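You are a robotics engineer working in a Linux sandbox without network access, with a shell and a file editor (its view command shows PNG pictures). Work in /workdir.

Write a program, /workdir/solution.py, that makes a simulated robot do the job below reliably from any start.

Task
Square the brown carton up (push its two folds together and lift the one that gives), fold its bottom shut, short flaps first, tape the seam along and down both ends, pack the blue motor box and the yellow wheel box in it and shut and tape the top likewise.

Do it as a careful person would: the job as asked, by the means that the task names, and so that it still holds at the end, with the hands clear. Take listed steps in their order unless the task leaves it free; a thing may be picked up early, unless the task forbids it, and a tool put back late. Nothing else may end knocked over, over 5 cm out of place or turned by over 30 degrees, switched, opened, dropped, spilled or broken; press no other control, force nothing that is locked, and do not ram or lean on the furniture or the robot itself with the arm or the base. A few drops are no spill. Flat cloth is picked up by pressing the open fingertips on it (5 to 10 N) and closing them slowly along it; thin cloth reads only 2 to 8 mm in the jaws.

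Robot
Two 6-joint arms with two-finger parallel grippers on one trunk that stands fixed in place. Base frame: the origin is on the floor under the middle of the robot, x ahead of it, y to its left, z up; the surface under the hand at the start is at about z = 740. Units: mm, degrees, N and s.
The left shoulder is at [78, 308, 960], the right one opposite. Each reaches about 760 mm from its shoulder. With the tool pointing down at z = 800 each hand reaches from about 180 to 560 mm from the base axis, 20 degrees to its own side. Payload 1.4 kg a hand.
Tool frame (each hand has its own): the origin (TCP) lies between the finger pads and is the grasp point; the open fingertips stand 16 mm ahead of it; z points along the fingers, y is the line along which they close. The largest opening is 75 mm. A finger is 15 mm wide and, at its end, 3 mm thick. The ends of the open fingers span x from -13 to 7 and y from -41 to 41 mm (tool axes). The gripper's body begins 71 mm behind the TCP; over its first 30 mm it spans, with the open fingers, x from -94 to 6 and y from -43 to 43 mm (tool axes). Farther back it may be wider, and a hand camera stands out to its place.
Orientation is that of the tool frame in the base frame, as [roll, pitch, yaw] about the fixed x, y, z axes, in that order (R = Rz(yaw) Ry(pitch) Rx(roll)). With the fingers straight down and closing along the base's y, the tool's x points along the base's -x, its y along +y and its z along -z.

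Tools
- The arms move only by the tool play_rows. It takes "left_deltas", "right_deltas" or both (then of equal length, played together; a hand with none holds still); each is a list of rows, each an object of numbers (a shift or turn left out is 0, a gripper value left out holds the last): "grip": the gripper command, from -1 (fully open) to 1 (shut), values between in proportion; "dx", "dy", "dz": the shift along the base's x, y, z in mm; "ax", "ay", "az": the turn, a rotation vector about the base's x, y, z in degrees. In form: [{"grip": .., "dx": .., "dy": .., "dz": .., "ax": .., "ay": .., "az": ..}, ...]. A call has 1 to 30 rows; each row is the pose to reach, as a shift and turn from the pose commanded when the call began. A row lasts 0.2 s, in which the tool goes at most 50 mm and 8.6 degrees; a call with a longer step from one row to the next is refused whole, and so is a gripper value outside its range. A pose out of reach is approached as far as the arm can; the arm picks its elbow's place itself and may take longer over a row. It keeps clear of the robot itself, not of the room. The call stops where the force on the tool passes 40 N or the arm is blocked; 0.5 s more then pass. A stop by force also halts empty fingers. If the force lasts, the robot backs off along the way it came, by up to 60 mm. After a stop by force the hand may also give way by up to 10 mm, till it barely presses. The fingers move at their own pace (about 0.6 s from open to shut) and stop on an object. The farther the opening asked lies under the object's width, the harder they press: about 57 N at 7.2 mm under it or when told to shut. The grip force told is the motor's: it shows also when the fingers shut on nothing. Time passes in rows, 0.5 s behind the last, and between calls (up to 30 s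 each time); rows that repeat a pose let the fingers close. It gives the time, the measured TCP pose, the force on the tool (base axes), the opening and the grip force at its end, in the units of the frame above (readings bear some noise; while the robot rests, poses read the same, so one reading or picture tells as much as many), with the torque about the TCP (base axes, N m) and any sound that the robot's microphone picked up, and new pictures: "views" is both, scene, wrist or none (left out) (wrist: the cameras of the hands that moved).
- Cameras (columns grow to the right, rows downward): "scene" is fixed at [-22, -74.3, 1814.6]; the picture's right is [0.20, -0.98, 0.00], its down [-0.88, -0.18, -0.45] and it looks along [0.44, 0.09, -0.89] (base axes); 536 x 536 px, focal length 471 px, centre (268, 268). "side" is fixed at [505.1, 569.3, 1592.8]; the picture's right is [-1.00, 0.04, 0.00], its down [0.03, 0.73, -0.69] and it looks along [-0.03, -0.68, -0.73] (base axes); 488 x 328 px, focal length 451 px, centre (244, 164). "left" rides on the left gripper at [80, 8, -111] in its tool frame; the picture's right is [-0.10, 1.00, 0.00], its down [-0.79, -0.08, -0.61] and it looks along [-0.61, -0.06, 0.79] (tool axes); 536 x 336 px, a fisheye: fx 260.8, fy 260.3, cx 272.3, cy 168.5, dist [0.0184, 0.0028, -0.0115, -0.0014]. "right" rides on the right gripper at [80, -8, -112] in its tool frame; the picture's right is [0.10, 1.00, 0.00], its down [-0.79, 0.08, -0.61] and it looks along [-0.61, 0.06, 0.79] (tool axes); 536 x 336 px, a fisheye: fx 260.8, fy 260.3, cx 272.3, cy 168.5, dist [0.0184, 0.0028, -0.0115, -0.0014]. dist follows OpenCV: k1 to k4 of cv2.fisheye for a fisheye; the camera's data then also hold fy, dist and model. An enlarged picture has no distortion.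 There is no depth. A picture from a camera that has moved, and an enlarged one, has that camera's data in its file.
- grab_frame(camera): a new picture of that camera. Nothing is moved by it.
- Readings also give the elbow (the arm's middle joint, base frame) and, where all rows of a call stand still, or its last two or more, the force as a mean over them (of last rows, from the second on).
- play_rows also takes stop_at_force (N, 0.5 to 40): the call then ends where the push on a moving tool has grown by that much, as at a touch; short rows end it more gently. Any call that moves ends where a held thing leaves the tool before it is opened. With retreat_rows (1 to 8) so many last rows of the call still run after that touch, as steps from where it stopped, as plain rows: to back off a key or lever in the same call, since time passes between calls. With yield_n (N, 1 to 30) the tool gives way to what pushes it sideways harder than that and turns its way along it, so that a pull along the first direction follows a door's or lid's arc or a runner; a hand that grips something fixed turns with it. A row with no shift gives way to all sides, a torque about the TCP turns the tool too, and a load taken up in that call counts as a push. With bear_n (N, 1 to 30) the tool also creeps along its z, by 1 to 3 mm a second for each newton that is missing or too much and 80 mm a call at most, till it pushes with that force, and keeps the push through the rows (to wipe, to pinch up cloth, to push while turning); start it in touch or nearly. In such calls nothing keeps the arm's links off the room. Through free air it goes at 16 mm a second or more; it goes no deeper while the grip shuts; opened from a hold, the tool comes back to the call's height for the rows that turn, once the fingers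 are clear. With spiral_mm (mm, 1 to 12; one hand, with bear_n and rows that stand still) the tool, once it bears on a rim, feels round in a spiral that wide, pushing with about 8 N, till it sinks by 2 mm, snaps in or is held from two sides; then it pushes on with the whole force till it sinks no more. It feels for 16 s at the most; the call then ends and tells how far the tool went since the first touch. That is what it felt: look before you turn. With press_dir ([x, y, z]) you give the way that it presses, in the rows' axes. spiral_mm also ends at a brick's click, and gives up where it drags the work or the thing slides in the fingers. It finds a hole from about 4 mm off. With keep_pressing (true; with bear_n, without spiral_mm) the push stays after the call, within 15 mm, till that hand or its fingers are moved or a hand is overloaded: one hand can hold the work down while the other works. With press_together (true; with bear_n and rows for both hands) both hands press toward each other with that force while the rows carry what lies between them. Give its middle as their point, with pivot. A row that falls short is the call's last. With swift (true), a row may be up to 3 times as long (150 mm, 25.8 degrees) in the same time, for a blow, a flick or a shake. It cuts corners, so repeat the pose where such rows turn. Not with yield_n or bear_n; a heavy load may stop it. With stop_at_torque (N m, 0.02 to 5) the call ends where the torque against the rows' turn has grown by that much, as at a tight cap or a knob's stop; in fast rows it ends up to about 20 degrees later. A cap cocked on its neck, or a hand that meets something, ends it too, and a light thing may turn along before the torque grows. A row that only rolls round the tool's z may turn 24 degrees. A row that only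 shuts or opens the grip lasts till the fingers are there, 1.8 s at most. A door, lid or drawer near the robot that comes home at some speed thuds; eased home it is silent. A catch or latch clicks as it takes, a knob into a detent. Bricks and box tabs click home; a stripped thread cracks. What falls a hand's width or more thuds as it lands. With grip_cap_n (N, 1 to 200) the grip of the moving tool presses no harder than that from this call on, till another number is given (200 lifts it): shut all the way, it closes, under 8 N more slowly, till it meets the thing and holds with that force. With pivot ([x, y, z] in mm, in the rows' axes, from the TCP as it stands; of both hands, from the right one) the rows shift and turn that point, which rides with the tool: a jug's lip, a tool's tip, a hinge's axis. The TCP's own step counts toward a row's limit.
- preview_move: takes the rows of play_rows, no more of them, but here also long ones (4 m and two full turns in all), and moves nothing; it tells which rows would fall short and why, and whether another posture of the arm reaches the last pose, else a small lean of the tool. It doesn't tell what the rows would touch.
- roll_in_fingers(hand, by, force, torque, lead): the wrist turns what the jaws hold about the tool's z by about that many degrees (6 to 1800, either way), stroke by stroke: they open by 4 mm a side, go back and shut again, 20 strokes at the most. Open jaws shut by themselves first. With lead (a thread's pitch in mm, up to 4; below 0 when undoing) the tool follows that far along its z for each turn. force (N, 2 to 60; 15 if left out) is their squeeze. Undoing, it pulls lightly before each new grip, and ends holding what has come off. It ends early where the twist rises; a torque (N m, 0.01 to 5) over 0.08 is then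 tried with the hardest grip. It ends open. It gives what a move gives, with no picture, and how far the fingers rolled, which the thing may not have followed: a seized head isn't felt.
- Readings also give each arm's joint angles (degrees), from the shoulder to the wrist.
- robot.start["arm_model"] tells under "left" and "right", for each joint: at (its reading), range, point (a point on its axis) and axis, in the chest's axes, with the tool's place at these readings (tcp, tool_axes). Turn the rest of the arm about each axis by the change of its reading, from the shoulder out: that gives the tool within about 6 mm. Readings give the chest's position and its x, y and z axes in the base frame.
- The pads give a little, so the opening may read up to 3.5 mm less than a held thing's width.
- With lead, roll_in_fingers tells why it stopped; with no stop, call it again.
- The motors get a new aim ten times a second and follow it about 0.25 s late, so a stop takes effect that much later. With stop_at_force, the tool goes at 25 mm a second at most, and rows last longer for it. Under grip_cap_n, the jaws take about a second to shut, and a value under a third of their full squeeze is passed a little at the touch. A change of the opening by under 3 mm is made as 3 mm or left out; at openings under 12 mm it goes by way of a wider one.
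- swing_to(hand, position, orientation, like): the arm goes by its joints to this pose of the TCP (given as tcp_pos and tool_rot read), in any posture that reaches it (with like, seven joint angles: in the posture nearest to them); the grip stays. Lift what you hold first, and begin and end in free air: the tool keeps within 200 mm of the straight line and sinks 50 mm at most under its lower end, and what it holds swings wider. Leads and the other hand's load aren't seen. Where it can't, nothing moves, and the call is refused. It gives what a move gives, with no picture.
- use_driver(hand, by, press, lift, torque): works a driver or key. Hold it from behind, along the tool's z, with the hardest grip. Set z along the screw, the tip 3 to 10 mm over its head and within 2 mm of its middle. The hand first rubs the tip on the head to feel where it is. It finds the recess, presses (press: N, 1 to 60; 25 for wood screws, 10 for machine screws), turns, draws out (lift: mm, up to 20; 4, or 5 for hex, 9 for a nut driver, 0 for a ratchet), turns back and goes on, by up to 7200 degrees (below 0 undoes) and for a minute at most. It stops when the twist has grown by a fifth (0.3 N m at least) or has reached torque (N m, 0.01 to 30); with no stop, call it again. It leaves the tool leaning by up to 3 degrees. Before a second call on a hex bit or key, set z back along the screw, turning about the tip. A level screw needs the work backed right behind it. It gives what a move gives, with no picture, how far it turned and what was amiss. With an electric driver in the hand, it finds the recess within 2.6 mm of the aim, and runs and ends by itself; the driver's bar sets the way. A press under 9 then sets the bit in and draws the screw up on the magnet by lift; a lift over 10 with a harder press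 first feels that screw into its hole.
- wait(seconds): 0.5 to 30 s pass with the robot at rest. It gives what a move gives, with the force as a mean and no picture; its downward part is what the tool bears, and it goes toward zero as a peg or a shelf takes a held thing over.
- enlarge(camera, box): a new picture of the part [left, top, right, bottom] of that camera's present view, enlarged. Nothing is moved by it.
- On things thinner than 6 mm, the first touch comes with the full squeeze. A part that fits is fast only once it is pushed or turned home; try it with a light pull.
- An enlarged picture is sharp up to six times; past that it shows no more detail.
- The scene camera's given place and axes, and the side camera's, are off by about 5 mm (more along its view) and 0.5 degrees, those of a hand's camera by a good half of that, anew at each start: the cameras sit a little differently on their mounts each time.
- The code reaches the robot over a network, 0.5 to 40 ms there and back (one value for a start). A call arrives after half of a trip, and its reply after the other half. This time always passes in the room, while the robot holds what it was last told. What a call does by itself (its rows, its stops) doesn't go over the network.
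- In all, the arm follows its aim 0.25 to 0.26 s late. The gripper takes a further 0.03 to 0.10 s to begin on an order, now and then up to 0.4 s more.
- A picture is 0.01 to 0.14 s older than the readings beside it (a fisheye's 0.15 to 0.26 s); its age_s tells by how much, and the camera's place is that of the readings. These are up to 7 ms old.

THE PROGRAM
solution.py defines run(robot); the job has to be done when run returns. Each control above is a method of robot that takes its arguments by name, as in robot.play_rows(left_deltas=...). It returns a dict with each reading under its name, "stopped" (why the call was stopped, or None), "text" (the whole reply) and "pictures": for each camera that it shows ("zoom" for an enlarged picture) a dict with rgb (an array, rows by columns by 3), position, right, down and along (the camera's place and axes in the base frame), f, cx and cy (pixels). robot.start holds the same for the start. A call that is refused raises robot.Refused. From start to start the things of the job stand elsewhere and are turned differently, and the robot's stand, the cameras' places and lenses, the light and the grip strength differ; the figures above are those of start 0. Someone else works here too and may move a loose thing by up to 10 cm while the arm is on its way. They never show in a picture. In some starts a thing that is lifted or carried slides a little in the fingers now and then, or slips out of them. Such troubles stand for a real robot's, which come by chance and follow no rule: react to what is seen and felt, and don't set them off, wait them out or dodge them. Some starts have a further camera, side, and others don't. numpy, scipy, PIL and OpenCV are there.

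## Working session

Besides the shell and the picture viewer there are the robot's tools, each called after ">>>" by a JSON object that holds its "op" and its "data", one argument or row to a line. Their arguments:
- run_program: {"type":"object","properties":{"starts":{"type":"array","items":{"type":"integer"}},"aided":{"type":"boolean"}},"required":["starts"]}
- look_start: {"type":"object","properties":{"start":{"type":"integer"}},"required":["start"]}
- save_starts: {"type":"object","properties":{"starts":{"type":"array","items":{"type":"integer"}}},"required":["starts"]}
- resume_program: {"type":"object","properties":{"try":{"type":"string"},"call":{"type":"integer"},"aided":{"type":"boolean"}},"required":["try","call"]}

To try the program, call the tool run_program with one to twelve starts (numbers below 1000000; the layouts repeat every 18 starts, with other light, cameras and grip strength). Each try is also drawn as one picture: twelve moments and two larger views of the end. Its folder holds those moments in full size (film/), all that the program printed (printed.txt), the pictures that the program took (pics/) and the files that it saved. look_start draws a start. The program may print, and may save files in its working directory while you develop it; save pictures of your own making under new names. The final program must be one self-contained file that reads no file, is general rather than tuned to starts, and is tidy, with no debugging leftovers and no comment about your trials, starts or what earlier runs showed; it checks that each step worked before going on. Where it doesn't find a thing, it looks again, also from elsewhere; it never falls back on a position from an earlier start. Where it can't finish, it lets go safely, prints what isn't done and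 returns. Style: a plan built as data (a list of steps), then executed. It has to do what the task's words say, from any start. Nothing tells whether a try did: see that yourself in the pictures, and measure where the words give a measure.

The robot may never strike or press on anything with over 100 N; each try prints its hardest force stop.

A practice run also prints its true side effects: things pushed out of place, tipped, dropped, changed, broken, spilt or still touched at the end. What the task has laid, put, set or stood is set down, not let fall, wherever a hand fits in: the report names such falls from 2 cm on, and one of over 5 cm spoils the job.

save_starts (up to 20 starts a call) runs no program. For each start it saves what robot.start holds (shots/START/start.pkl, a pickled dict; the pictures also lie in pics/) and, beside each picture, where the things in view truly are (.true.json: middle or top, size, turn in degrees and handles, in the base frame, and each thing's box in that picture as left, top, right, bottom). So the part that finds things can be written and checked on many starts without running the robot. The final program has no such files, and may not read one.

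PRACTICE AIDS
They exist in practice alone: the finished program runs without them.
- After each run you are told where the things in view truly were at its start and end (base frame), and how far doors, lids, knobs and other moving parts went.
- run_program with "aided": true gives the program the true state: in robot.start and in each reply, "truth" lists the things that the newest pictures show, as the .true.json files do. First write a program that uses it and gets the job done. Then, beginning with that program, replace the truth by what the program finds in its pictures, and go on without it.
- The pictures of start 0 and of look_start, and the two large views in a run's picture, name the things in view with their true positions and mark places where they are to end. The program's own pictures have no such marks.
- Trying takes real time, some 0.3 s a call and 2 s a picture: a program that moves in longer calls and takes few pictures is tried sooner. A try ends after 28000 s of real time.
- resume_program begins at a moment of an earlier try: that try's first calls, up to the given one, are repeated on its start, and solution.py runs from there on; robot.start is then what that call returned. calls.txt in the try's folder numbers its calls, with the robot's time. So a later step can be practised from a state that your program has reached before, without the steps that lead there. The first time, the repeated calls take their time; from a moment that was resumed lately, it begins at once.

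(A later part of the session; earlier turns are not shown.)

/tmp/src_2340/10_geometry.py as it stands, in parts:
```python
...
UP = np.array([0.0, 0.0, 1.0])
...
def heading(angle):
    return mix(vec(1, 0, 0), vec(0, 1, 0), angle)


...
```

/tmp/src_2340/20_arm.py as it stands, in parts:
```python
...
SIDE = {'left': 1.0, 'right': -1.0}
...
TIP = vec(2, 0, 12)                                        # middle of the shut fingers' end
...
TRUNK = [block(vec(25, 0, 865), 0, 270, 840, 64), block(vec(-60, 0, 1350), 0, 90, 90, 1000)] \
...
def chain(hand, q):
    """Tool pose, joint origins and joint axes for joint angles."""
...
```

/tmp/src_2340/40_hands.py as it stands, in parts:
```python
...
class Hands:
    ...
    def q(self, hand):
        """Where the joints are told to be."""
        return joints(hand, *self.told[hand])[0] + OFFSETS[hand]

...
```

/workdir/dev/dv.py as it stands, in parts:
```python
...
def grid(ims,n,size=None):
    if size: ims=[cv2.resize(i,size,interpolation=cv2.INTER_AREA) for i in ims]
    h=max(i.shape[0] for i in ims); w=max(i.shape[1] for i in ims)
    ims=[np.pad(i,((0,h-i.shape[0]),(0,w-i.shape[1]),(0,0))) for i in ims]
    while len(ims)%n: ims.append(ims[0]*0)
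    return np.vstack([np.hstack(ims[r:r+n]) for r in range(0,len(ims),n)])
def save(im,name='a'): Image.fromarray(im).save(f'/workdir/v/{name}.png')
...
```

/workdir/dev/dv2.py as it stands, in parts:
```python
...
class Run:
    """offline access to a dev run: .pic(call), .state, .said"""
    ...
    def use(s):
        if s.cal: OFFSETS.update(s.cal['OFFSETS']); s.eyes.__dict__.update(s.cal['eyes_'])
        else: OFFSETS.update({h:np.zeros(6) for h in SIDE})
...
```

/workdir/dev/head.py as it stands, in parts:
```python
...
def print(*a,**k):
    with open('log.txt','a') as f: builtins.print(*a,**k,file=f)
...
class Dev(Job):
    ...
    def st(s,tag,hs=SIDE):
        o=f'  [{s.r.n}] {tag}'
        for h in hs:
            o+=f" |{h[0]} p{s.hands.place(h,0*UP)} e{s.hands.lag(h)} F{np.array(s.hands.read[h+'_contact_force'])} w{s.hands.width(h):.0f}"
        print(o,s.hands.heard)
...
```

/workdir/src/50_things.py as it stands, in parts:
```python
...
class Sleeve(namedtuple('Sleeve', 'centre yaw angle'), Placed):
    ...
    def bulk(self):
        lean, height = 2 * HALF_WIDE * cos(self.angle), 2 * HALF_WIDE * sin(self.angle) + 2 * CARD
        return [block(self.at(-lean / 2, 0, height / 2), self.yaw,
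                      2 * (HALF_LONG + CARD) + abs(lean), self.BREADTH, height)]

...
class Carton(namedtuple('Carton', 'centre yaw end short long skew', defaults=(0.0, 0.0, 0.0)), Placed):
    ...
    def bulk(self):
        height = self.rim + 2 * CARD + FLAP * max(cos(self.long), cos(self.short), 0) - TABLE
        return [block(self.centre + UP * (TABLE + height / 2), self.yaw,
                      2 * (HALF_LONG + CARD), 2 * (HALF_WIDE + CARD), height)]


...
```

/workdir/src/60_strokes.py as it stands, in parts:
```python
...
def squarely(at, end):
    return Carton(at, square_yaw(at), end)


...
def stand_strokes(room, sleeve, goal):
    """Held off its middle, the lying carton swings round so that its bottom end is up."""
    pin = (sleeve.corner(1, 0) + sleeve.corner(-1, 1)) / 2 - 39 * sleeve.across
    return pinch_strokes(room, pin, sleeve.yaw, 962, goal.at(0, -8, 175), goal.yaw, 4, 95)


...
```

```bash
cd /workdir; grep -n -B3 -A22 "def pinch_strokes" /tmp/src_2340/60_strokes.py; grep -n "leading" /tmp/src_2340/*.py; cat src/20_arm.py
```

```text
171-    return min(({hand: push_stroke(room, hand, poses, wall, 0)} for hand in SIDE), key=total)
172-
173-
174:def pinch_strokes(room, pin, yaw, top, goal, goal_yaw, force):
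175-    """Two finger tips hold the carton by its end walls like an axle, lift this to the height top, carry it
176-    over to the goal and let go."""
177-    moves = [(pin + 40 * UP, yaw, 45, 0), (pin, yaw, 18, 0), (pin, yaw, 0, 0), (pin, yaw, 0, force),
178-             (pin + (top - pin[2]) / 3 * UP, yaw, 0, force), (pin * FLAT + top * UP, yaw, 0, force),
179-             (goal * FLAT + top * UP, goal_yaw, 0, force), (goal, goal_yaw, 0, force), (goal, goal_yaw, 0, 0),
180-             (goal, goal_yaw, 20, 0), (goal + 30 * UP, goal_yaw, 50, 0)]
181-    strokes = {}
182-    for hand, side in SIDE.items():
183-        stroke = aim(hand, [Station(at + side * (HALF_LONG + CARD + 2 + gap) * heading(way),
184-                                    axes(-side * heading(way), -heading(way - 90)), -side * push * heading(way))
185-                            for at, way, gap, push in moves], room, lean=(14, 14, 120), rounds=14)
186-        R = chain(hand, stroke.q[2]).R
187-        leading = R @ (np.clip(-side * heading(yaw) @ R / 0.08, -1, 1) * vec(5, 3, 0) + 4 * UP)
188-        strokes[hand] = stroke._replace(q=moved(hand, stroke.q, heading(yaw) * dot(leading, heading(yaw)) - leading))
189-    return strokes
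190-
191-
192-def carry_strokes(room, carton, goal):
193-    """Held between two finger tips, the standing carton slides to its goal."""
194-    height = carton.rim - TABLE - (10 if carton.end == 'top' else 35)
195-    return pinch_strokes(room, carton.at(0, 0, height), carton.yaw, TABLE + height, goal.at(0, 0, height), goal.yaw, 5)
196-
/tmp/src_2340/60_strokes.py:187:        leading = R @ (np.clip(-side * heading(yaw) @ R / 0.08, -1, 1) * vec(5, 3, 0) + 4 * UP)
/tmp/src_2340/60_strokes.py:188:        strokes[hand] = stroke._replace(q=moved(hand, stroke.q, heading(yaw) * dot(leading, heading(yaw)) - leading))
# ---------------------------------------------------------------------------------------- arm model

SIDE = {'left': 1.0, 'right': -1.0}
OTHER = {'left': 'right', 'right': 'left'}
MOUNT = {hand: vec(60, 300 * side, 960) for hand, side in SIDE.items()}
LOWEST, HIGHEST = vec(-148, -88, 22, -88, 2, -118), vec(173, 118, 175, 88, 178, 118)
OFFSETS = {}                                               # true joint angles less the read ones
SHOULDER, UPPER_ARM, FOREARM, CRANK, WRIST = 20.0, 264.0, 252.2, 13.76, 74.0
TOOL = vec(44.5, 0, 166.1)
STIFFNESS = vec(245, 240, 135, 17, 15, 10) * 1000 * D2R    # N mm for each degree
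WIDEST = 75.0
TIP = vec(2, 0, 12)                                        # middle of the shut fingers' end
EYE = vec(80, 0, -111)                                     # the hand's camera
TRUNK = [block(vec(25, 0, 865), 0, 270, 840, 64), block(vec(-60, 0, 1350), 0, 90, 90, 1000)] \
    + [block(mount - UP * 20, 0, 110, 110, 130) for mount in MOUNT.values()]

# The hand as balls (x, y, z, radius) in the tool frame; a finger's y counts from its pad.
FINGER = np.array([(x, y, z, r) for xs, y, z, r in (
    ((2, -8), 3, -6, 5), ((2, -12, -26), 4, -22, 6), ((0, -21, -42), 9, -41, 10),
    ((-5, -30, -55, -78), 15, -61, 15)) for x in xs], float)
PALM = np.array([(x, y, -83, 14) for x in (-7, -32, -57, -81) for y in (-31, 0, 31)] + [
    (-44.5, 0, -112, 31), (-44.5, 0, -140, 32),
    (10, 0, -115, 13), (35, 0, -117, 13), (60, 0, -120, 13), (87, 0, -123, 19)], float)
# The arm as balls: after which joint, how far towards the next one, radius.
LIMBS = ((1, 0.6, 45), (1, 1.0, 52), (2, 0.25, 42), (2, 0.5, 42), (2, 0.75, 42), (2, 1.0, 45),
         (3, 0.5, 42), (4, 0.0, 35), (4, 0.5, 34), (4, 1.0, 36))

Chain = namedtuple('Chain', 'tcp R origins axes')


def chain(hand, q):
    """Tool pose, joint origins and joint axes for joint angles."""
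    side = SIDE[hand]
    q = np.moveaxis(np.asarray(q, float), -1, 0)
    out = heading(-side * q[0])
    across = np.cross(UP, out)
    pitch = q[1] + q[2] + q[3]
    shoulder = MOUNT[hand] + SHOULDER * out
    elbow = shoulder + UPPER_ARM * mix(UP, out, q[1])
    wrist = elbow + FOREARM * mix(UP, out, q[1] + q[2] - CRANK)
    hub = wrist + WRIST * mix(UP, out, pitch)
    under = mix(UP, out, pitch + 90)
    z = mix(mix(UP, out, pitch), across, side * (q[4] - 90))
    x = mix(under, np.cross(z, under), -side * q[5])
    R = np.stack([x, np.cross(z, x), z], -1)
    motor = hub - 72 * under
    return Chain(hub + R @ TOOL, R, np.stack([MOUNT[hand] + 0 * out, shoulder, elbow, wrist, motor, hub], -2),
                 np.stack([-side * UP + 0 * out, across, across, across, -side * under, -side * z], -2))


def joints(hand, tcp, R):
    """Joint angles for a tool pose, and how much farther the arm could stretch."""
    side = SIDE[hand]
    hub = tcp - R @ TOOL - MOUNT[hand]
    out = unit(hub * FLAT)
    x, z = R[..., 0], R[..., 2]
    pitch = atan2(dot(z, out), z[..., 2]) % 360
    ahead = dot(hub, out) - SHOULDER - WRIST * sin(pitch)
    above = hub[..., 2] - WRIST * cos(pitch)
    span = np.hypot(ahead, above)
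    bend = np.arccos(np.clip((span ** 2 - UPPER_ARM ** 2 - FOREARM ** 2) / (2 * UPPER_ARM * FOREARM), -1, 1)) / D2R
    lift = atan2(ahead, above) - atan2(FOREARM * sin(bend), UPPER_ARM + FOREARM * cos(bend))
    swing = np.arcsin(np.clip(dot(z, np.cross(UP, out)), -1, 1)) / D2R
    under = mix(UP, out, pitch + 90)
    roll = atan2(dot(np.cross(under, x), z), dot(under, x))
    q = np.stack([-side * bearing(hub), lift, bend + CRANK, pitch - lift - bend - CRANK,
                  90 + side * swing, -side * roll], -1)
    return q, UPPER_ARM + FOREARM - span


def give(links, at, force):
    """How far the soft joints must be told beyond their angles to push with a force at a point."""
    return dot(np.cross(links.axes, at[..., None, :] - links.origins), force[..., None, :]) / STIFFNESS


def slack(hand, q):
    return np.minimum(q - OFFSETS[hand] - LOWEST, HIGHEST - q + OFFSETS[hand]).min(-1)


def hull(links, width, load=()):
    """Centres and radii of balls that cover the hand, what it holds and the arm."""
    fingers = [(FINGER + vec(0, width / 2, 0, 0)) * vec(1, sign, 1, 1) for sign in (1, -1)]
    balls = np.vstack(fingers + [PALM, np.reshape(load, (-1, 4))])
    centres = links.tcp[..., None, :] + balls[:, :3] @ np.swapaxes(links.R, -1, -2)
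    o = links.origins
    limbs = np.stack([o[..., k, :] * (1 - u) + o[..., k + 1, :] * u for k, u, _ in LIMBS], -2)
    return np.concatenate([centres, limbs], -2), np.append(balls[:, 3], [r for _, _, r in LIMBS])


def arm_solids(hand, q, width=WIDEST):
    """An arm as an obstacle for the other one."""
    links = chain(hand, q)
    parts = [Solid(links.tcp + links.R @ vec(*centre), links.R, vec(*half)) for centre, half in (
        ((-10, 0, -8), (20, width / 2 + 10, 24)), ((-42, 0, -62), (52, max(45, width / 2 + 30), 32)),
        ((-44, 0, -135), (32, 32, 45)), ((50, 0, -120), (55, 20, 20)))]
    for k in (1, 2, 3, 4):
        a, b = links.origins[k:k + 2]
        parts.append(Solid((a + b) / 2, axes(b - a, links.axes[3]), vec(38, 38, size(b - a) / 2 + 32)))
    return parts


def arm_parts(hand, q, width):
    """An arm as it hides things in a picture."""
    links = chain(hand, q)
    finger = (FINGER[:, None, :3] + (FINGER[:, None, 3:] + 1) * np.vstack([np.eye(3), -np.eye(3)])).reshape(-1, 3)
    finger = np.vstack([finger, [(x, y, 17) for x in (-5, 8) for y in (-1, 4)]]) + vec(0, width / 2, 0)
    rail = corners(block(vec(-44, 0, -84), 0, 108, 96, 32))
    return [links.tcp + part @ links.R.T for part in (finger, finger * vec(1, -1, 1), rail)] \
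        + [corners(solid._replace(half=solid.half + 8)) for solid in arm_solids(hand, q, width)[2:]]


def moved(hand, q, by):
    """Joint angles for the same tool pose, shifted."""
    links = chain(hand, q)
    return joints(hand, links.tcp + by, links.R)[0]
```

```bash
cd /workdir; cat > /tmp/a.py <<'E'
exec(open('/workdir/dev/dv2.py').read())
W={18:87,19:86,20:81,21:73,22:58,24:86,25:69,26:61,33:66,34:87}
for s,w in W.items():
    R=Run(f'068_start{s}'); st=[e for n,e in R.states if e['step']==6][0]; R.use()
    room=TRUNK+st['bench'].bulk()+st['gun'].bulk()+[b for x in st['boxes'].values() for b in x.bulk()]
    sl=st['carton']; goal=squarely(st['work'],'bottom'); S=stand_strokes(room,sl,goal)
    o=f'{s} w{w} ang{sl.angle} '
    ds=[]
    for k,dirn in ((3,UP),(6,goal.across)):
        d=[]
        for h,side in SIDE.items():
            L=chain(h,S[h].q[k]); n=-side*heading(sl.yaw if k==3 else goal.yaw)
            C=np.array([(x,y,16) for x in (-3,7) for y in (-3,3)],float)@L.R.T
            c=C[np.argmax(C@n)]-L.R@TIP
            d.append(c@dirn); o+=f' | {h[0]}{k} lean up {np.degrees(np.arcsin(L.R[2,2])):.0f} out {np.degrees(np.arcsin(L.R[:,2]@goal.across)):.0f} c {c@dirn:.1f}'
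        ds.append(d[0]-d[1])
    print(o,' d',np.round(ds,1))
E
python3 /tmp/a.py
```

```text
18 w87 ang92  | l3 lean up -10 out -2 c 5.0 | r3 lean up -15 out 15 c 3.9 | l6 lean up -13 out 9 c -1.9 | r6 lean up -15 out 5 c 1.0  d [ 1.1 -2.9]
19 w86 ang92  | l3 lean up -11 out -2 c -0.2 | r3 lean up -14 out 7 c 1.8 | l6 lean up -13 out 9 c -3.8 | r6 lean up -16 out -2 c 3.4  d [-2.  -7.1]
20 w81 ang92  | l3 lean up -5 out 30 c -2.2 | r3 lean up -10 out -4 c 0.3 | l6 lean up -8 out 13 c -4.5 | r6 lean up -12 out 10 c -3.5  d [-2.5 -1.1]
21 w73 ang92  | l3 lean up -15 out 17 c 2.3 | r3 lean up -15 out -10 c 4.4 | l6 lean up -16 out -0 c -2.1 | r6 lean up -15 out 4 c -0.4  d [-2.1 -1.7]
22 w58 ang92  | l3 lean up -14 out 19 c 3.3 | r3 lean up -13 out -31 c 2.4 | l6 lean up -16 out -3 c 1.4 | r6 lean up -16 out -1 c 2.9  d [ 0.9 -1.5]
24 w86 ang104  | l3 lean up -9 out 1 c -1.4 | r3 lean up -15 out 7 c 2.2 | l6 lean up -11 out 11 c -4.3 | r6 lean up -16 out -0 c 3.0  d [-3.6 -7.3]
25 w69 ang92  | l3 lean up -15 out 12 c 2.5 | r3 lean up -15 out -14 c 3.3 | l6 lean up -16 out 0 c 2.8 | r6 lean up -16 out -3 c 1.5  d [-0.8  1.3]
26 w61 ang92  | l3 lean up -15 out -4 c 2.3 | r3 lean up -13 out -1 c 2.7 | l6 lean up -16 out 1 c -2.0 | r6 lean up -15 out -6 c 2.1  d [-0.4 -4.1]
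33 w66 ang92  | l3 lean up -12 out -1 c 1.2 | r3 lean up -12 out 20 c -1.3 | l6 lean up -15 out 5 c -3.0 | r6 lean up -14 out 8 c -4.4  d [2.5 1.5]
34 w87 ang92  | l3 lean up -10 out 4 c 5.1 | r3 lean up -16 out 7 c 3.7 | l6 lean up -12 out 9 c -1.8 | r6 lean up -16 out 1 c 1.0  d [ 1.3 -2.8]
```

```bash
cd /workdir; awk '/ 8 fold the long/{f=1} f{print}' runs/068_start21/log.txt | grep -v -E "^  line|^    [a-z]|^ *$" | cut -c1-230 | head -70
```

```text
[335] 8 fold the long bottom flaps t=625
   couple_strokes
  [354] carton [392. -89.] 130 ['bottom', 80, 0, 0] seen 0.97 share 0.90 ERR [0. 2.] -2.1 w 88/88 B 89/94/0/-1 T 1/0/0/0 t90
  [366] long |l p[415. -61. 939.] e[ 4. -9. 15.] F[-0.  0.  8.] w0 |r p[ 364. -114.  941.] e[15.  9. 16.] F[-0. -0.  8.] w0 
  [374] carton [395. -88.] 132 ['bottom', 90, 53, 0] seen 0.98 share 0.91 ERR [4. 2.] -0.0 w 87/87 B 90/94/53/53 T 1/0/1/0 t90
   long [[55, 60], [50, 50]]
[374] 9 tape the bottom t=696
   margins {'r': (16, 2)}
  [378] tape gun [ 400. -360.] 24  seen 0.86 share 0.91 ERR [-2.  0.] 0.5
  [380] boss |r p[ 429. -337.  809.] e[-1. -0.  4.] F[ 1. -0.  7.] w27 
  [385] tape gun [ 414. -445.] 47  seen 0.87 share 0.91 ERR [-1.  1.] -0.1
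   margins {'r': (35, 0)}
  [389] tape gun [ 414. -442.] 48  seen 0.67 share 0.97 ERR [-1.  4.] 0.4
  [393] seek tape gun [ 321. -596.] 228  seen 0.88 share 0.78 ERR [ -93. -150.] 180.2 <<<
VISIONFAIL 393 spot tape gun
   margins {'r': (28, 0)}
  [397] tape gun [ 314. -603.] -132  seen 0.60 share 0.82 ERR [-101. -158.] 180.1 <<<
  [401] seek tape gun [ 413. -445.] 408  seen 0.67 share 0.82 ERR [-2.  1.] 0.0
  [405] seek tape gun [ 413. -444.] 408  seen 0.97 share 0.82 ERR [-1.  2.] 0.5
   margins {'r': (35, 0)}
  [409] tape gun [ 414. -441.] 48  seen 0.67 share 0.96 ERR [-1.  5.] 0.6
  [413] seek tape gun [ 321. -595.] 228  seen 0.88 share 0.78 ERR [ -93. -149.] 180.3 <<<
VISIONFAIL 413 spot tape gun
Could not tape the bottom: the tape gun does not stay where it is.
TROUBLE in 9 : the tape gun does not stay where it is
  [413] now |l p[ 272.  271. 1042.] e[ 2. -3.  1.] F[ 0.  1. -0.] w0 |r p[ 373. -514.  836.] e[-0.  0. -0.] F[-2.  2. -0.] w45 
     x4 [388. -88.] 132 w 87/87 B 90/94/53/53 T 1/0/1/0 t90
  [423] carton [395. -88.] 132 ['bottom', 90, 53, 0] seen 0.98 share 0.91 ERR [4. 3.] 0.0 w 87/87 B 90/94/53/53 T 1/0/1/0 t90
   margins {'r': (28, 0)}
  [427] tape gun [ 317. -600.] -132  seen 0.64 share 0.79 ERR [ -97. -155.] 180.2 <<<
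  [431] seek tape gun [ 414. -445.] 407  seen 0.67 share 0.82 ERR [-1.  1.] -0.1
  [435] seek tape gun [ 415. -443.] 408  seen 0.97 share 0.82 ERR [1. 3.] 0.2
   margins {'r': (35, 0)}
  [439] tape gun [ 414. -441.] 48  seen 0.70 share 0.97 ERR [-1.  5.] 0.5
  [443] seek tape gun [ 321. -594.] 228  seen 0.88 share 0.78 ERR [ -94. -149.] 180.1 <<<
VISIONFAIL 443 spot tape gun
   margins {'r': (28, 0)}
  [447] tape gun [ 317. -599.] -132  seen 0.64 share 0.80 ERR [ -97. -154.] 180.0 <<<
  [451] seek tape gun [ 413. -445.] 407  seen 0.68 share 0.82 ERR [-1.  1.] -0.0
  [455] seek tape gun [ 415. -442.] 408  seen 0.97 share 0.82 ERR [1. 3.] 0.2
Could not tape the bottom: the tape gun does not stay where it is.
TROUBLE in 9 : the tape gun does not stay where it is
  [455] now |l p[ 271.  274. 1042.] e[ 1. -0.  0.] F[-0. -0.  0.] w0 |r p[ 259. -450. 1068.] e[-1. -1. -1.] F[-0.  3. -1.] w45 
     x5 [388. -88.] 132 w 87/87 B 90/94/53/53 T 1/0/1/0 t90
  [462] carton [395. -89.] 132 ['bottom', 90, 53, 0] seen 0.98 share 0.91 ERR [4. 2.] 0.0 w 87/87 B 90/94/53/53 T 1/0/1/0 t90
   margins {'r': (35, 0)}
  [466] tape gun [ 414. -442.] 48  seen 0.68 share 0.97 ERR [-1.  4.] 0.6
  [470] seek tape gun [ 323. -595.] 228  seen 0.87 share 0.78 ERR [ -92. -149.] -179.1 <<<
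VISIONFAIL 470 spot tape gun
   margins {'r': (28, 0)}
  [474] tape gun [ 317. -600.] -132  seen 0.62 share 0.80 ERR [ -97. -154.] 180.3 <<<
  [478] seek tape gun [ 414. -445.] 407  seen 0.66 share 0.82 ERR [-1.  1.] -0.3
  [482] seek tape gun [ 416. -442.] 408  seen 0.96 share 0.82 ERR [1. 4.] 0.2
   margins {'r': (35, 0)}
  [486] tape gun [ 414. -441.] 48  seen 0.70 share 0.97 ERR [-1.  5.] 0.4
  [490] gun |r p[ 374. -513.  837.] e[-5. -5. -9.] F[ 2. -2. -6.] w22 
   margins {'l': (56, 1)}
  [495] steady |l p[369. -58. 933.] e[ 37. -40.  49.] F[-2.  0. 17.] w75 |r p[ 373. -512.  837.] e[-5. -5. -9.] F[ 1. -2. -5.] w22 
     x6 [388. -88.] 132 w 87/87 B 90/94/90/90 T 1/0/0/0 t90
   margins {'r': (14, 17)}
  [499] far wall |l p[369. -57. 933.] e[ 37. -40.  49.] F[-0. -1. 17.] w75 |r p[ 511. -216. 1091.] e[ 14. -18.  -6.] F[-0. -3. -6.] w22 
     x7 [388. -88.] 132 w 87/87 B 90/94/90/90 T 1/-/0/0 t90
  [503] lid |l p[369. -57. 933.] e[ 37. -40.  49.] F[-0.  1. 17.] w75 |r p[ 390.  -80. 1158.] e[ 5. -1.  6.] F[ 2. -1. -1.] w22 heard: rip, rip, rip, ripheard: rip
     x8 [388. -88.] 132 w 87/87 B 90/94/90/90 T 1/-/0/0 t90
  [507] beside |l p[439. -24. 933.] e[ 15. -24.  40.] F[-1. -1. 19.] w0 |r p[ 390.  -80. 1158.] e[ 5. -0.  6.] F[0. 0. 2.] w22 heard: rip, rip, rip, ripheard: rip
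     x9 [388. -88.] 132 w 87/87 B 90/94/90/90 T 1/-/0/0 t90
  [511] near wall |l p[437. -25. 934.] e[ 14. -25.  41.] F[-1. -0. 19.] w0 |r p[ 198.  138. 1017.] e[ -7.  16. -14.] F[-5.  9. -4.] w22 heard: rip, rip, rip, ripheard: ripheard: rip, rip, rip, ripheard: rip, rip, rip
     x10 [389. -88.] 132 w 87/87 B 90/94/90/90 T 1/-/0/0 t90
  [513] cut |r p[ 235.   96. 1064.] e[-12.  25. -12.] F[-3.  5. -5.] w22 heard: snap
  [514] cut |r p[ 270.   65. 1094.] e[-13.  30.   0.] F[-6. 10.  3.] w22 
```

```bash
cd /workdir; for s in 28 32; do echo == $s; grep -v -E "^  line|^    [a-z]|^ *$" runs/068_start$s/log.txt | cut -c1-210 | awk '/ 2 find/{f=1} f{print}' | head -42; done
```

```text
== 28
[64] 2 find the things t=124
  [70] seek carton [ 320. -144.] 44 [2] seen 0.89 share 0.98 ERR [-9. -6.] -0.9 w 2/- B 0/-/-/0 T 0/0/0/0 t0 <<<
  [70] seek blue motor box [623. -78.] 124  seen 0.94 share 0.94 ERR [-6. -7.] -2.3 <<<
  [70] seek yellow wheel box [391.  84.] 136  seen 0.97 share 0.90 ERR [-2. -4.] -0.2
  [70] seek tape gun [  30. -458.] 324  seen 0.68 share 0.92 ERR [-11.   2.] -0.8 <<<
   gauge -0.9 [-7. -4.  0.] res  [-2. -2. -0.  1.  1.  0.  0.  1.]
  [74] seek tape gun [  29. -458.] 324  seen 0.81 share 0.88 ERR [0. 1.] 0.1
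   packer [211, 33]
   W [456. -16.] 134 -38 O [501. 134.] 104 right [432. -32.]
[74] 3 clear the work place t=150
  [79] yellow wheel box [390.  84.] 136  seen 0.92 share 0.94 ERR [1. 1.] 0.7
  [82] lifted |r p[389.  85. 844.] e[-1.  1. -1.] F[-7. -8. -1.] w48 
   hop yellow wheel box ('right', 0, 0, 0, 0, 0) [  50. -725.] 89
  [89] yellow wheel box [  52. -726.] 88  seen 0.93 share 0.94 ERR [ 4. -5.] -0.2
  [94] blue motor box [624. -82.] 122  seen 0.69 share 0.88 ERR [ 1. -3.] -2.8
  [98] seek blue motor box [622. -76.] 124  seen 0.92 share 0.93 ERR [-1.  4.] -0.8
  [101] lifted |l p[620. -75. 849.] e[-2.  1. -8.] F[-0. -1. -4.] w52 
   hop blue motor box ('left', 0, -59, 0, 0, 0) [475. -25.] 214
  [107] blue motor box [474. -22.] 218  seen 0.72 share 0.86 ERR [-1.  4.] 5.0 <<<
  [112] blue motor box [477. -24.] 213  seen 0.92 share 0.93 ERR [1. 2.] -0.4
  [115] lifted |r p[477. -25. 850.] e[-1. -0. -3.] F[ 0.  0. -3.] w52 
   hop blue motor box ('right', 0, -18, 0, 0, 0) [ 225. -625.] 117
  [121] blue motor box [ 226. -626.] 117  seen 0.92 share 0.96 ERR [ 3. -3.] -0.2
[122] 4 bring the flat carton within reach t=299
  [126] carton [ 318. -140.] 45 [2] seen 0.83 share 0.97 ERR [-3.  2.] 0.9 w 2/- B 0/-/0/0 T 0/0/0/0 t0
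  [139] slide |l p[398. -96. 761.] e[ 0. -1.  5.] F[1. 1. 7.] w0 |r p[ 216. -197.  769.] e[-0. -0.  1.] F[2. 2. 4.] w0 
  [140] slide |l p[399. -97. 761.] e[-2.  3.  5.] F[-5.  7.  7.] w0 |r p[ 216. -197.  768.] e[ 0. -0.  3.] F[ 1. -2. 14.] w0 
  [141] slide |l p[425. -52. 760.] e[ -3. -16.   5.] F[ 1. -5.  5.] w0 |r p[ 246. -174.  769.] e[-22. -15.   3.] F[-5. -3.  9.] w0 
  [142] slide |l p[449.  14. 759.] e[  1. -12.   2.] F[ 2. -5.  4.] w0 |r p[ 288. -145.  768.] e[-29. -19.   3.] F[-6. -4. 12.] w0 
  [143] slide |l p[468.  74. 759.] e[ 2. -5.  3.] F[ 1. -1.  1.] w0 |r p[ 337. -111.  768.] e[-34. -23.   4.] F[-8. -5. 13.] w0 
  [144] slide |l p[487. 125. 759.] e[ 5. -3.  2.] F[-3.  0.  2.] w0 |r p[385. -75. 767.] e[-39. -27.   4.] F[-8. -4. 16.] w0 
  [145] slide |l p[504. 175. 758.] e[ 8. -2.  3.] F[ 4. -1.  4.] w0 |r p[434. -34. 767.] e[-45. -30.   5.] F[-10.  -5.  17.] w0 
   STOP stopped in row 7 (right hand): the force on the tool passed its limit at 47 N (the readings are from after the stop); the commanded pose is now the measured one ['stopped in row 7 (right hand): the forc
Could not bring the flat carton within reach: stopped in row 7 (right hand): the force on the tool passed its limit at 47 N (the readings are from after the stop); the commanded pose is now the measured one.
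TROUBLE in 4 : stopped in row 7 (right hand): the force on the tool passed its limit at 47 N (the readings are from after the stop); the commanded pose is now the me
  [146] now |l p[508. 212. 756.] e[0. 0. 0.] F[-8.  1.  1.] w0 |r p[419. -43. 768.] e[0. 0. 0.] F[5. 4. 9.] w0 
     x1 [493.  67.] 74 w 2/- B 0/-/0/0 T 0/-/0/-1 t0
  [156] carton [487.  12.] 55 [2] seen 0.99 share 0.76 ERR [-12. -50.] -16.2 w 2/2 B 0/0/0/0 T -/1/-/-1 t0 <<<
VISIONFAIL 156 inspect
  [160] carton [501.  64.] 71 [2] seen 0.99 share 0.96 ERR [2. 2.] 0.2 w 2/2 B 0/0/0/0 T -/1/-/-1 t0
  [173] slide |l p[432. 176. 759.] e[-1. -0. -1.] F[-2. -0.  1.] w0 |r p[444. -28. 766.] e[17. 14.  4.] F[-4. -2. 22.] w0 
  [174] slide |l p[432. 176. 759.] e[-3.  0.  2.] F[-3.  0.  5.] w0 |r p[442. -28. 766.] e[25. 20.  5.] F[ 0. -0. 21.] w0 
== 32
[64] 2 find the things t=124
  [70] seek carton [ 277. -176.] 46 [2] seen 0.86 share 0.97 ERR [-16.  -3.] 0.9 w 2/- B 0/-/0/0 T 0/-/0/0 t0 <<<
  [70] seek blue motor box [452. -82.] 37  seen 0.95 share 0.92 ERR [-9. -6.] 1.0 <<<
  [70] seek yellow wheel box [545.  33.] 115  seen 0.98 share 0.94 ERR [-11.  -3.] -1.6 <<<
  [70] seek tape gun [  -7. -500.] 325  seen 0.55 share 0.95 ERR [-13.  -5.] 0.3 <<<
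   gauge -0.4 [-14.  -5.   0.] res  [-2.  2.  5. -0.  1.  3. -4. -5.]
  [74] seek tape gun [ -15. -503.] 327  seen 0.95 share 0.87 ERR [-4. -5.] 2.0
   packer [211, 31]
   W [456. -52.] 138 -38 O [486.  98.] 101 right [448. -60.]
[74] 3 clear the work place t=150
  [79] blue motor box [449. -77.] 35  seen 0.91 share 0.94 ERR [2. 5.] -0.2
  [82] lifted |r p[447. -77. 851.] e[-2. -0. -2.] F[ 1. -0. -3.] w52 
   hop blue motor box ('right', 180, -18, 0, 0, 0) [ 200. -675.] -70
  [89] blue motor box [ 200. -681.] -69  seen 0.94 share 0.92 ERR [ 7. -9.] 0.7 <<<
  [94] blue motor box [ 202. -680.] -68  seen 0.94 share 0.93 ERR [ 8. -8.] 1.1 <<<
  [97] lifted |r p[ 202. -678.  851.] e[ 0.  2. -2.] F[ 0. -0. -4.] w52 
   hop blue motor box ('right', 180, -27, 0, 0, 0) [  25. -725.] -95
   STOP stopped in row 8 (right hand): the held thing left the tool; the commanded pose is now the measured one ['stopped in row 8 (right hand): the held thing left the tool; the commanded pose is now the measu
Could not clear the work place: stopped in row 8 (right hand): the held thing left the tool; the commanded pose is now the measured one.
TROUBLE in 3 : stopped in row 8 (right hand): the held thing left the tool; the commanded pose is now the measured one
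  [98] now |l p[ 267.  300. 1038.] e[0. 0. 0.] F[0. 0. 1.] w75 |r p[ 122. -710.  853.] e[0. 0. 0.] F[-1.  0.  0.] w32 
     x1 [ 293. -173.] 45 w -/- B -/-/-/- T -/-/-/0 t0
  [107] carton [ 276. -175.] 47 [2] seen 0.60 share 0.97 ERR [-3.  3.] 2.0 w 2/- B 0/-/0/0 T 0/-/0/0 t0
  [111] blue motor box [ 156. -732.] -85  seen 0.95 share 0.93 ERR [  7. -11.] 0.5 <<<
  [115] blue motor box [ 154. -731.] -85  seen 0.95 share 0.91 ERR [  5. -10.] 0.1 <<<
  [118] lifted |r p[ 154. -729.  851.] e[ 0.  2. -2.] F[ 0.  2. -3.] w52 
   hop blue motor box ('right', 180, -27, 0, 0, 0) [ 200. -675.] -70
  [124] blue motor box [ 198. -672.] -68  seen 0.95 share 0.92 ERR [ 8. -8.] 0.9 <<<
  [129] yellow wheel box [546.  35.] 117  seen 0.99 share 0.89 ERR [3. 6.] 0.6
  [132] lifted |l p[545.  35. 844.] e[-1. -0. -1.] F[10. -4. -1.] w49 
   hop yellow wheel box ('left', 0, -27, 0, 0, 0) [400. -25.] 219
  [138] yellow wheel box [400. -25.] 219  seen 0.95 share 0.94 ERR [2. 7.] -0.1
  [143] yellow wheel box [399. -28.] 218  seen 0.94 share 0.95 ERR [1. 5.] -0.7
  [146] lifted |r p[399. -28. 843.] e[ 0. -0. -2.] F[-0. -0. -2.] w49 
   hop yellow wheel box ('right', 0, 0, 0, 0, 0) [ -75. -675.] 70
   STOP stopped in row 7 (right hand): the held thing left the tool; the commanded pose is now the measured one ['stopped in row 7 (right hand): the held thing left the tool; the commanded pose is now the measu
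Could not clear the work place: stopped in row 7 (right hand): the held thing left the tool; the commanded pose is now the measured one.
TROUBLE in 3 : stopped in row 7 (right hand): the held thing left the tool; the commanded pose is now the measured one
  [149] now |l p[ 267.  300. 1038.] e[0. 0. 0.] F[ 1.  0. -0.] w75 |r p[ -75. -674.  809.] e[0. 0. 0.] F[2. 4. 4.] w36 
     x2 [ 293. -173.] 45 w -/- B -/-/-/- T -/-/-/0 t0
  [158] carton [ 276. -176.] 46 [2] seen 0.60 share 0.97 ERR [-3.  2.] 1.6 w 2/- B 0/-/0/0 T 0/-/0/0 t0
  [162] yellow wheel box [ 300. -127.] 128  seen 0.00 share 0.00 ERR [359. 550.] 57.3 <<<
```

```bash
cd /workdir; awk '/\[513\] cut/{f=1} f{print}' runs/068_start21/log.txt | grep -v -E "^  line|^    [a-z]|^ *$" | cut -c1-200 | head -26;  for s in 28 32; do echo == $s; grep -v -E "^  line|^    [a-z]|^ *$" runs/068_start$s/log.txt | cut -c1-170 | awk '/ 2 find/{f=1} f{print}' | sed -n '43,200p' | grep -v "slide |" | head -36; done
```

```text
  [513] cut |r p[ 235.   96. 1064.] e[-12.  25. -12.] F[-3.  5. -5.] w22 heard: snap
  [514] cut |r p[ 270.   65. 1094.] e[-13.  30.   0.] F[-6. 10.  3.] w22 
  [515] cut |r p[ 252.   78. 1082.] e[-5.  3. -6.] F[-0. -2. -5.] w22 
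  [516] cut |r p[ 220.  111. 1062.] e[-6.  4. -8.] F[ 1. -4. -6.] w22 
  [517] cut |r p[ 211.  124. 1072.] e[-5.  5. -9.] F[ 1. -6. -6.] w22 
  [518] cut |l p[437. -25. 934.] e[ 14. -24.  41.] F[-1. -1. 18.] w0 |r p[ 207.  117. 1140.] e[ -8.  -1. -20.] F[ -1.  -9. -14.] w22 
     x11 [390. -86.] 132 w 87/87 B 90/94/90/90 T 1/-/0/1 t90
   STOP None ['left hand out of reach, approached as far as the arm can: row 10 (row 10: the arm would meet the other arm; short by 9.0 mm and 0.0 degrees)']
Could not tape the bottom: a pose was out of reach.
TROUBLE in 9 : a pose was out of reach
  [520] now |l p[439. -21. 967.] e[0. 0. 0.] F[ 4. -0. -2.] w0 |r p[ 204.  123. 1143.] e[-11.   4. -17.] F[-7. -3. -9.] w22 
     x12 [390. -86.] 132 w 87/87 B 90/94/90/90 T 1/-/0/1 t90
   STOP None ['right hand out of reach, approached as far as the arm can: row 1 (row 1: the arm would meet the other arm; short by 10.0 mm and 2.0 degrees)']
   margins {'r': (35, 0)}
   STOP None ['right hand out of reach, approached as far as the arm can: row 1 (row 1: the arm would meet the other arm; short by 11.0 mm and 2.0 degrees)']
Could not tape the bottom: a pose was out of reach.
TROUBLE in 9 : a pose was out of reach
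  [524] now |l p[438. -22. 967.] e[-0. -1.  0.] F[ 3. -1. -2.] w0 |r p[ 224.  107. 1170.] e[0. 0. 0.] F[ 0. -4. -5.] w45 heard: thud
     x13 [ 442. -192.] 130 w 87/87 B 90/93/90/90 T 0/-/0/1 t90
   STOP None ['left hand out of reach, approached as far as the arm can: row 5 (row 5: the arm would meet the other arm; short by 4.0 mm and 0.0 degrees)']
GAVE UP in 9
== 28
   STOP stopped in row 4 (right hand): the force on the tool passed its limit at 48 N (the readings are from after the stop); the commanded pose is now the measured one [
Could not bring the flat carton within reach: stopped in row 4 (right hand): the force on the tool passed its limit at 48 N (the readings are from after the stop); the co
TROUBLE in 4 : stopped in row 4 (right hand): the force on the tool passed its limit at 48 N (the readings are from after the stop); the commanded pose is now the me
  [178] now |l p[403. 188. 759.] e[0. 0. 0.] F[0. 0. 9.] w0 |r p[459.  -4. 773.] e[0. 0. 0.] F[-5. -4.  0.] w0 
     x2 [494.  94.] 81 w 2/- B 0/-/0/0 T 0/-/0/-1 t
  [188] carton [468.  83.] 83 [2] seen 0.99 share 0.97 ERR [-0.  3.] 0.0 w 2/2 B 0/0/0/0 T -/-/-/- t
  [192] carton [469.  83.] 83 [2] seen 0.98 share 0.96 ERR [-0.  3.] 0.3 w 2/2 B 0/0/0/0 T -/-/-/- t
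  [218] carton [505. 125.] 98 [2] seen 0.99 share 0.95 ERR [2. 4.] 0.8 w 2/- B 0/0/0/0 T 0/-/-/- t0
  [243] carton [505. 124.] 98 [2] seen 0.99 share 0.95 ERR [2. 1.] 0.0 w 2/- B 0/0/0/0 T 0/-/-/- t0
  [268] carton [504. 126.] 98 [2] seen 0.99 share 0.95 ERR [1. 3.] 0.3 w 2/- B 0/0/0/0 T 0/-/-/- t0
  [293] carton [504. 126.] 98 [2] seen 0.99 share 0.95 ERR [2. 3.] 0.3 w 2/- B 0/0/0/0 T 0/-/-/- t0
Could not bring the flat carton within reach: the flat carton does not slide.
TROUBLE in 4 : the flat carton does not slide
  [312] now |l p[510. 225. 812.] e[-5.  1. -3.] F[10. -2. -2.] w0 |r p[440.   4. 819.] e[ 8.  5. -1.] F[-7. -7. -0.] w0 
     x3 [505. 130.] 99 w 2/- B 0/-/0/0 T 0/-/0/0 t0
  [322] carton [503. 127.] 99 [2] seen 0.99 share 0.95 ERR [1. 3.] 0.9 w 2/- B 0/0/0/0 T 0/-/-/- t0
  [326] carton [503. 126.] 99 [2] seen 0.99 share 0.95 ERR [1. 3.] 0.9 w 2/- B 0/0/0/0 T 0/-/-/- t0
  [351] carton [503. 126.] 99 [2] seen 0.99 share 0.95 ERR [1. 2.] 1.0 w 2/- B 0/0/0/0 T 0/-/-/- t0
  [376] carton [504. 128.] 99 [2] seen 0.99 share 0.95 ERR [3. 3.] 0.0 w 2/- B 0/0/0/0 T 0/-/-/- t0
  [401] carton [503. 127.] 99 [2] seen 0.99 share 0.95 ERR [2. 1.] 0.2 w 2/- B 0/0/0/0 T 0/-/-/- t0
  [426] carton [503. 127.] 100 [2] seen 0.98 share 0.95 ERR [1. 1.] 0.6 w 2/- B 0/0/0/0 T 0/-/-/- t0
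Could not bring the flat carton within reach: the flat carton does not slide.
TROUBLE in 4 : the flat carton does not slide
  [445] now |l p[509. 226. 812.] e[-6.  2. -3.] F[-5.  1. -0.] w0 |r p[442.   2. 818.] e[10.  4. -2.] F[-6. -6. -1.] w0 
     x4 [504. 132.] 100 w 2/- B 0/-/0/0 T 0/-/0/0 t0
  [455] carton [502. 130.] 100 [2] seen 0.99 share 0.95 ERR [1. 5.] 0.5 w 2/- B 0/0/0/0 T 0/-/-/- t0
GAVE UP in 4
== 32
  [166] seek yellow wheel box [ -52. -685.] 72  seen 0.62 share 0.95 ERR [ 7. -9.] 0.9 <<<
  [170] seek yellow wheel box [ -58. -685.] 64  seen 0.99 share 0.83 ERR [ 1. -9.] -6.6 <<<
  [174] yellow wheel box [ -57. -691.] 70  seen 0.95 share 0.88 ERR [  1. -14.] -0.5 <<<
  [177] lifted |r p[ -58. -693.  841.] e[-0. -2. -4.] F[ 0.  0. -2.] w49 
   hop yellow wheel box ('right', 0, 0, 0, 0, 0) [ -25. -725.] 79
  [183] yellow wheel box [ -28. -724.] 80  seen 0.95 share 0.89 ERR [ -0. -13.] 1.3 <<<
[184] 4 bring the flat carton within reach t=420
  [188] carton [ 275. -174.] 46 [2] seen 0.60 share 0.97 ERR [-3.  4.] 1.8 w 2/- B 0/-/0/0 T 0/-/0/0 t0
  [216] carton [443.  36.] 42 [2] seen 0.95 share 0.96 ERR [1. 1.] -0.5 w 2/2 B 0/0/0/0 T -/0/-/0 t0
  [240] carton [480.  88.] 43 [2] seen 0.97 share 0.94 ERR [0. 0.] -0.6 w 2/2 B 0/0/0/0 T -/0/-/0 t0
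  [268] carton [482. 100.] 97 [2] seen 0.98 share 0.92 ERR [5. 5.] 0.6 w 2/- B 0/0/0/0 T 0/-/-/- t0
[268] 5 square the carton up t=544
  [272] carton [483. 100.] 97 [2] seen 0.98 share 0.92 ERR [6. 5.] 0.0 w 2/- B 0/0/0/0 T 0/-/-/- t0 <<<
  [279] still [480. 104.] 98 [2] seen 0.78 share 0.97 ERR [4. 9.] 1.1 <<<
  [297] carton [484.  99.] 99 [2] seen 0.98 share 0.92 ERR [4. 6.] 1.3 w 2/- B 0/0/0/0 T 0/-/-/- t0
   margins {'l': (8, 13), 'r': (-2, 24)}
  [305] still [484. 101.] 98 [2] seen 0.98 share 0.92 ERR [4. 8.] 0.8 <<<
   STOP stopped in row 16 (left hand): the force on the tool passed its limit at 49 N (the readings are from after the stop); the commanded pose is now the measured one [
Could not square the carton up: stopped in row 16 (left hand): the force on the tool passed its limit at 49 N (the readings are from after the stop); the commanded pose i
TROUBLE in 5 : stopped in row 16 (left hand): the force on the tool passed its limit at 49 N (the readings are from after the stop); the commanded pose is now the me
  [310] now |l p[444. 238. 754.] e[0. 0. 0.] F[-2.  1.  2.] w0 |r p[ 506. -175.  768.] e[0. 0. 0.] F[-2. -2.  5.] w75 
     x3 [492.  99.] 98 w 2/2 B 0/0/0/0 T 0/0/0/0 t0
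  [321] carton [485.  99.] 98 [2] seen 0.98 share 0.92 ERR [6. 6.] 0.8 w 2/- B 0/0/0/0 T 0/-/-/- t0 <<<
  [325] carton [485. 100.] 99 [2] seen 0.98 share 0.92 ERR [6. 8.] 1.2 w 2/- B 0/0/0/0 T 0/-/-/- t0 <<<
   margins {'l': (6, 15), 'r': (-2, 23)}
  [333] still [483. 101.] 99 [2] seen 0.98 share 0.91 ERR [3. 8.] 1.2 <<<
   STOP stopped in row 16 (left hand): the force on the tool passed its limit at 52 N (the readings are from after the stop); the commanded pose is now the measured one [
Could not square the carton up: stopped in row 16 (left hand): the force on the tool passed its limit at 52 N (the readings are from after the stop); the commanded pose i
TROUBLE in 5 : stopped in row 16 (left hand): the force on the tool passed its limit at 52 N (the readings are from after the stop); the commanded pose is now the me
  [338] now |l p[447. 241. 754.] e[0. 0. 0.] F[-2.  1.  3.] w0 |r p[ 507. -174.  767.] e[0. 0. 0.] F[-0. -1.  6.] w75 
     x4 [492.  99.] 98 w 2/2 B 0/0/0/0 T 0/0/0/0 t0
  [349] carton [484. 100.] 99 [2] seen 0.98 share 0.92 ERR [4. 7.] 1.3 w 2/- B 0/0/0/0 T 0/-/-/- t0 <<<
  [353] carton [486.  99.] 98 [2] seen 0.98 share 0.92 ERR [6. 6.] 0.9 w 2/- B 0/0/0/0 T 0/-/-/- t0 <<<
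   margins {'l': (5, 15), 'r': (-2, 24)}
  [361] still [483. 102.] 99 [2] seen 0.98 share 0.91 ERR [3. 9.] 1.2 <<<
   STOP stopped in row 15 (left hand): the force on the tool passed its limit at 42 N (the readings are from after the stop); the commanded pose is now the measured one [
```

```bash
cd /workdir; cat > /tmp/a.py <<'E'
exec(open('/workdir/dev/dv2.py').read())
ims=[np.array(Image.open(f).convert('RGB').resize((520,520))) for f in ['runs/068_start28/x01.png','runs/068_start28/x02.png','runs/068_start32/x02.png']+sorted(glob.glob('runs/068_start32/x0[345].png'))]
save(grid(ims,3))
E
python3 /tmp/a.py
```

```text
(no output)
```

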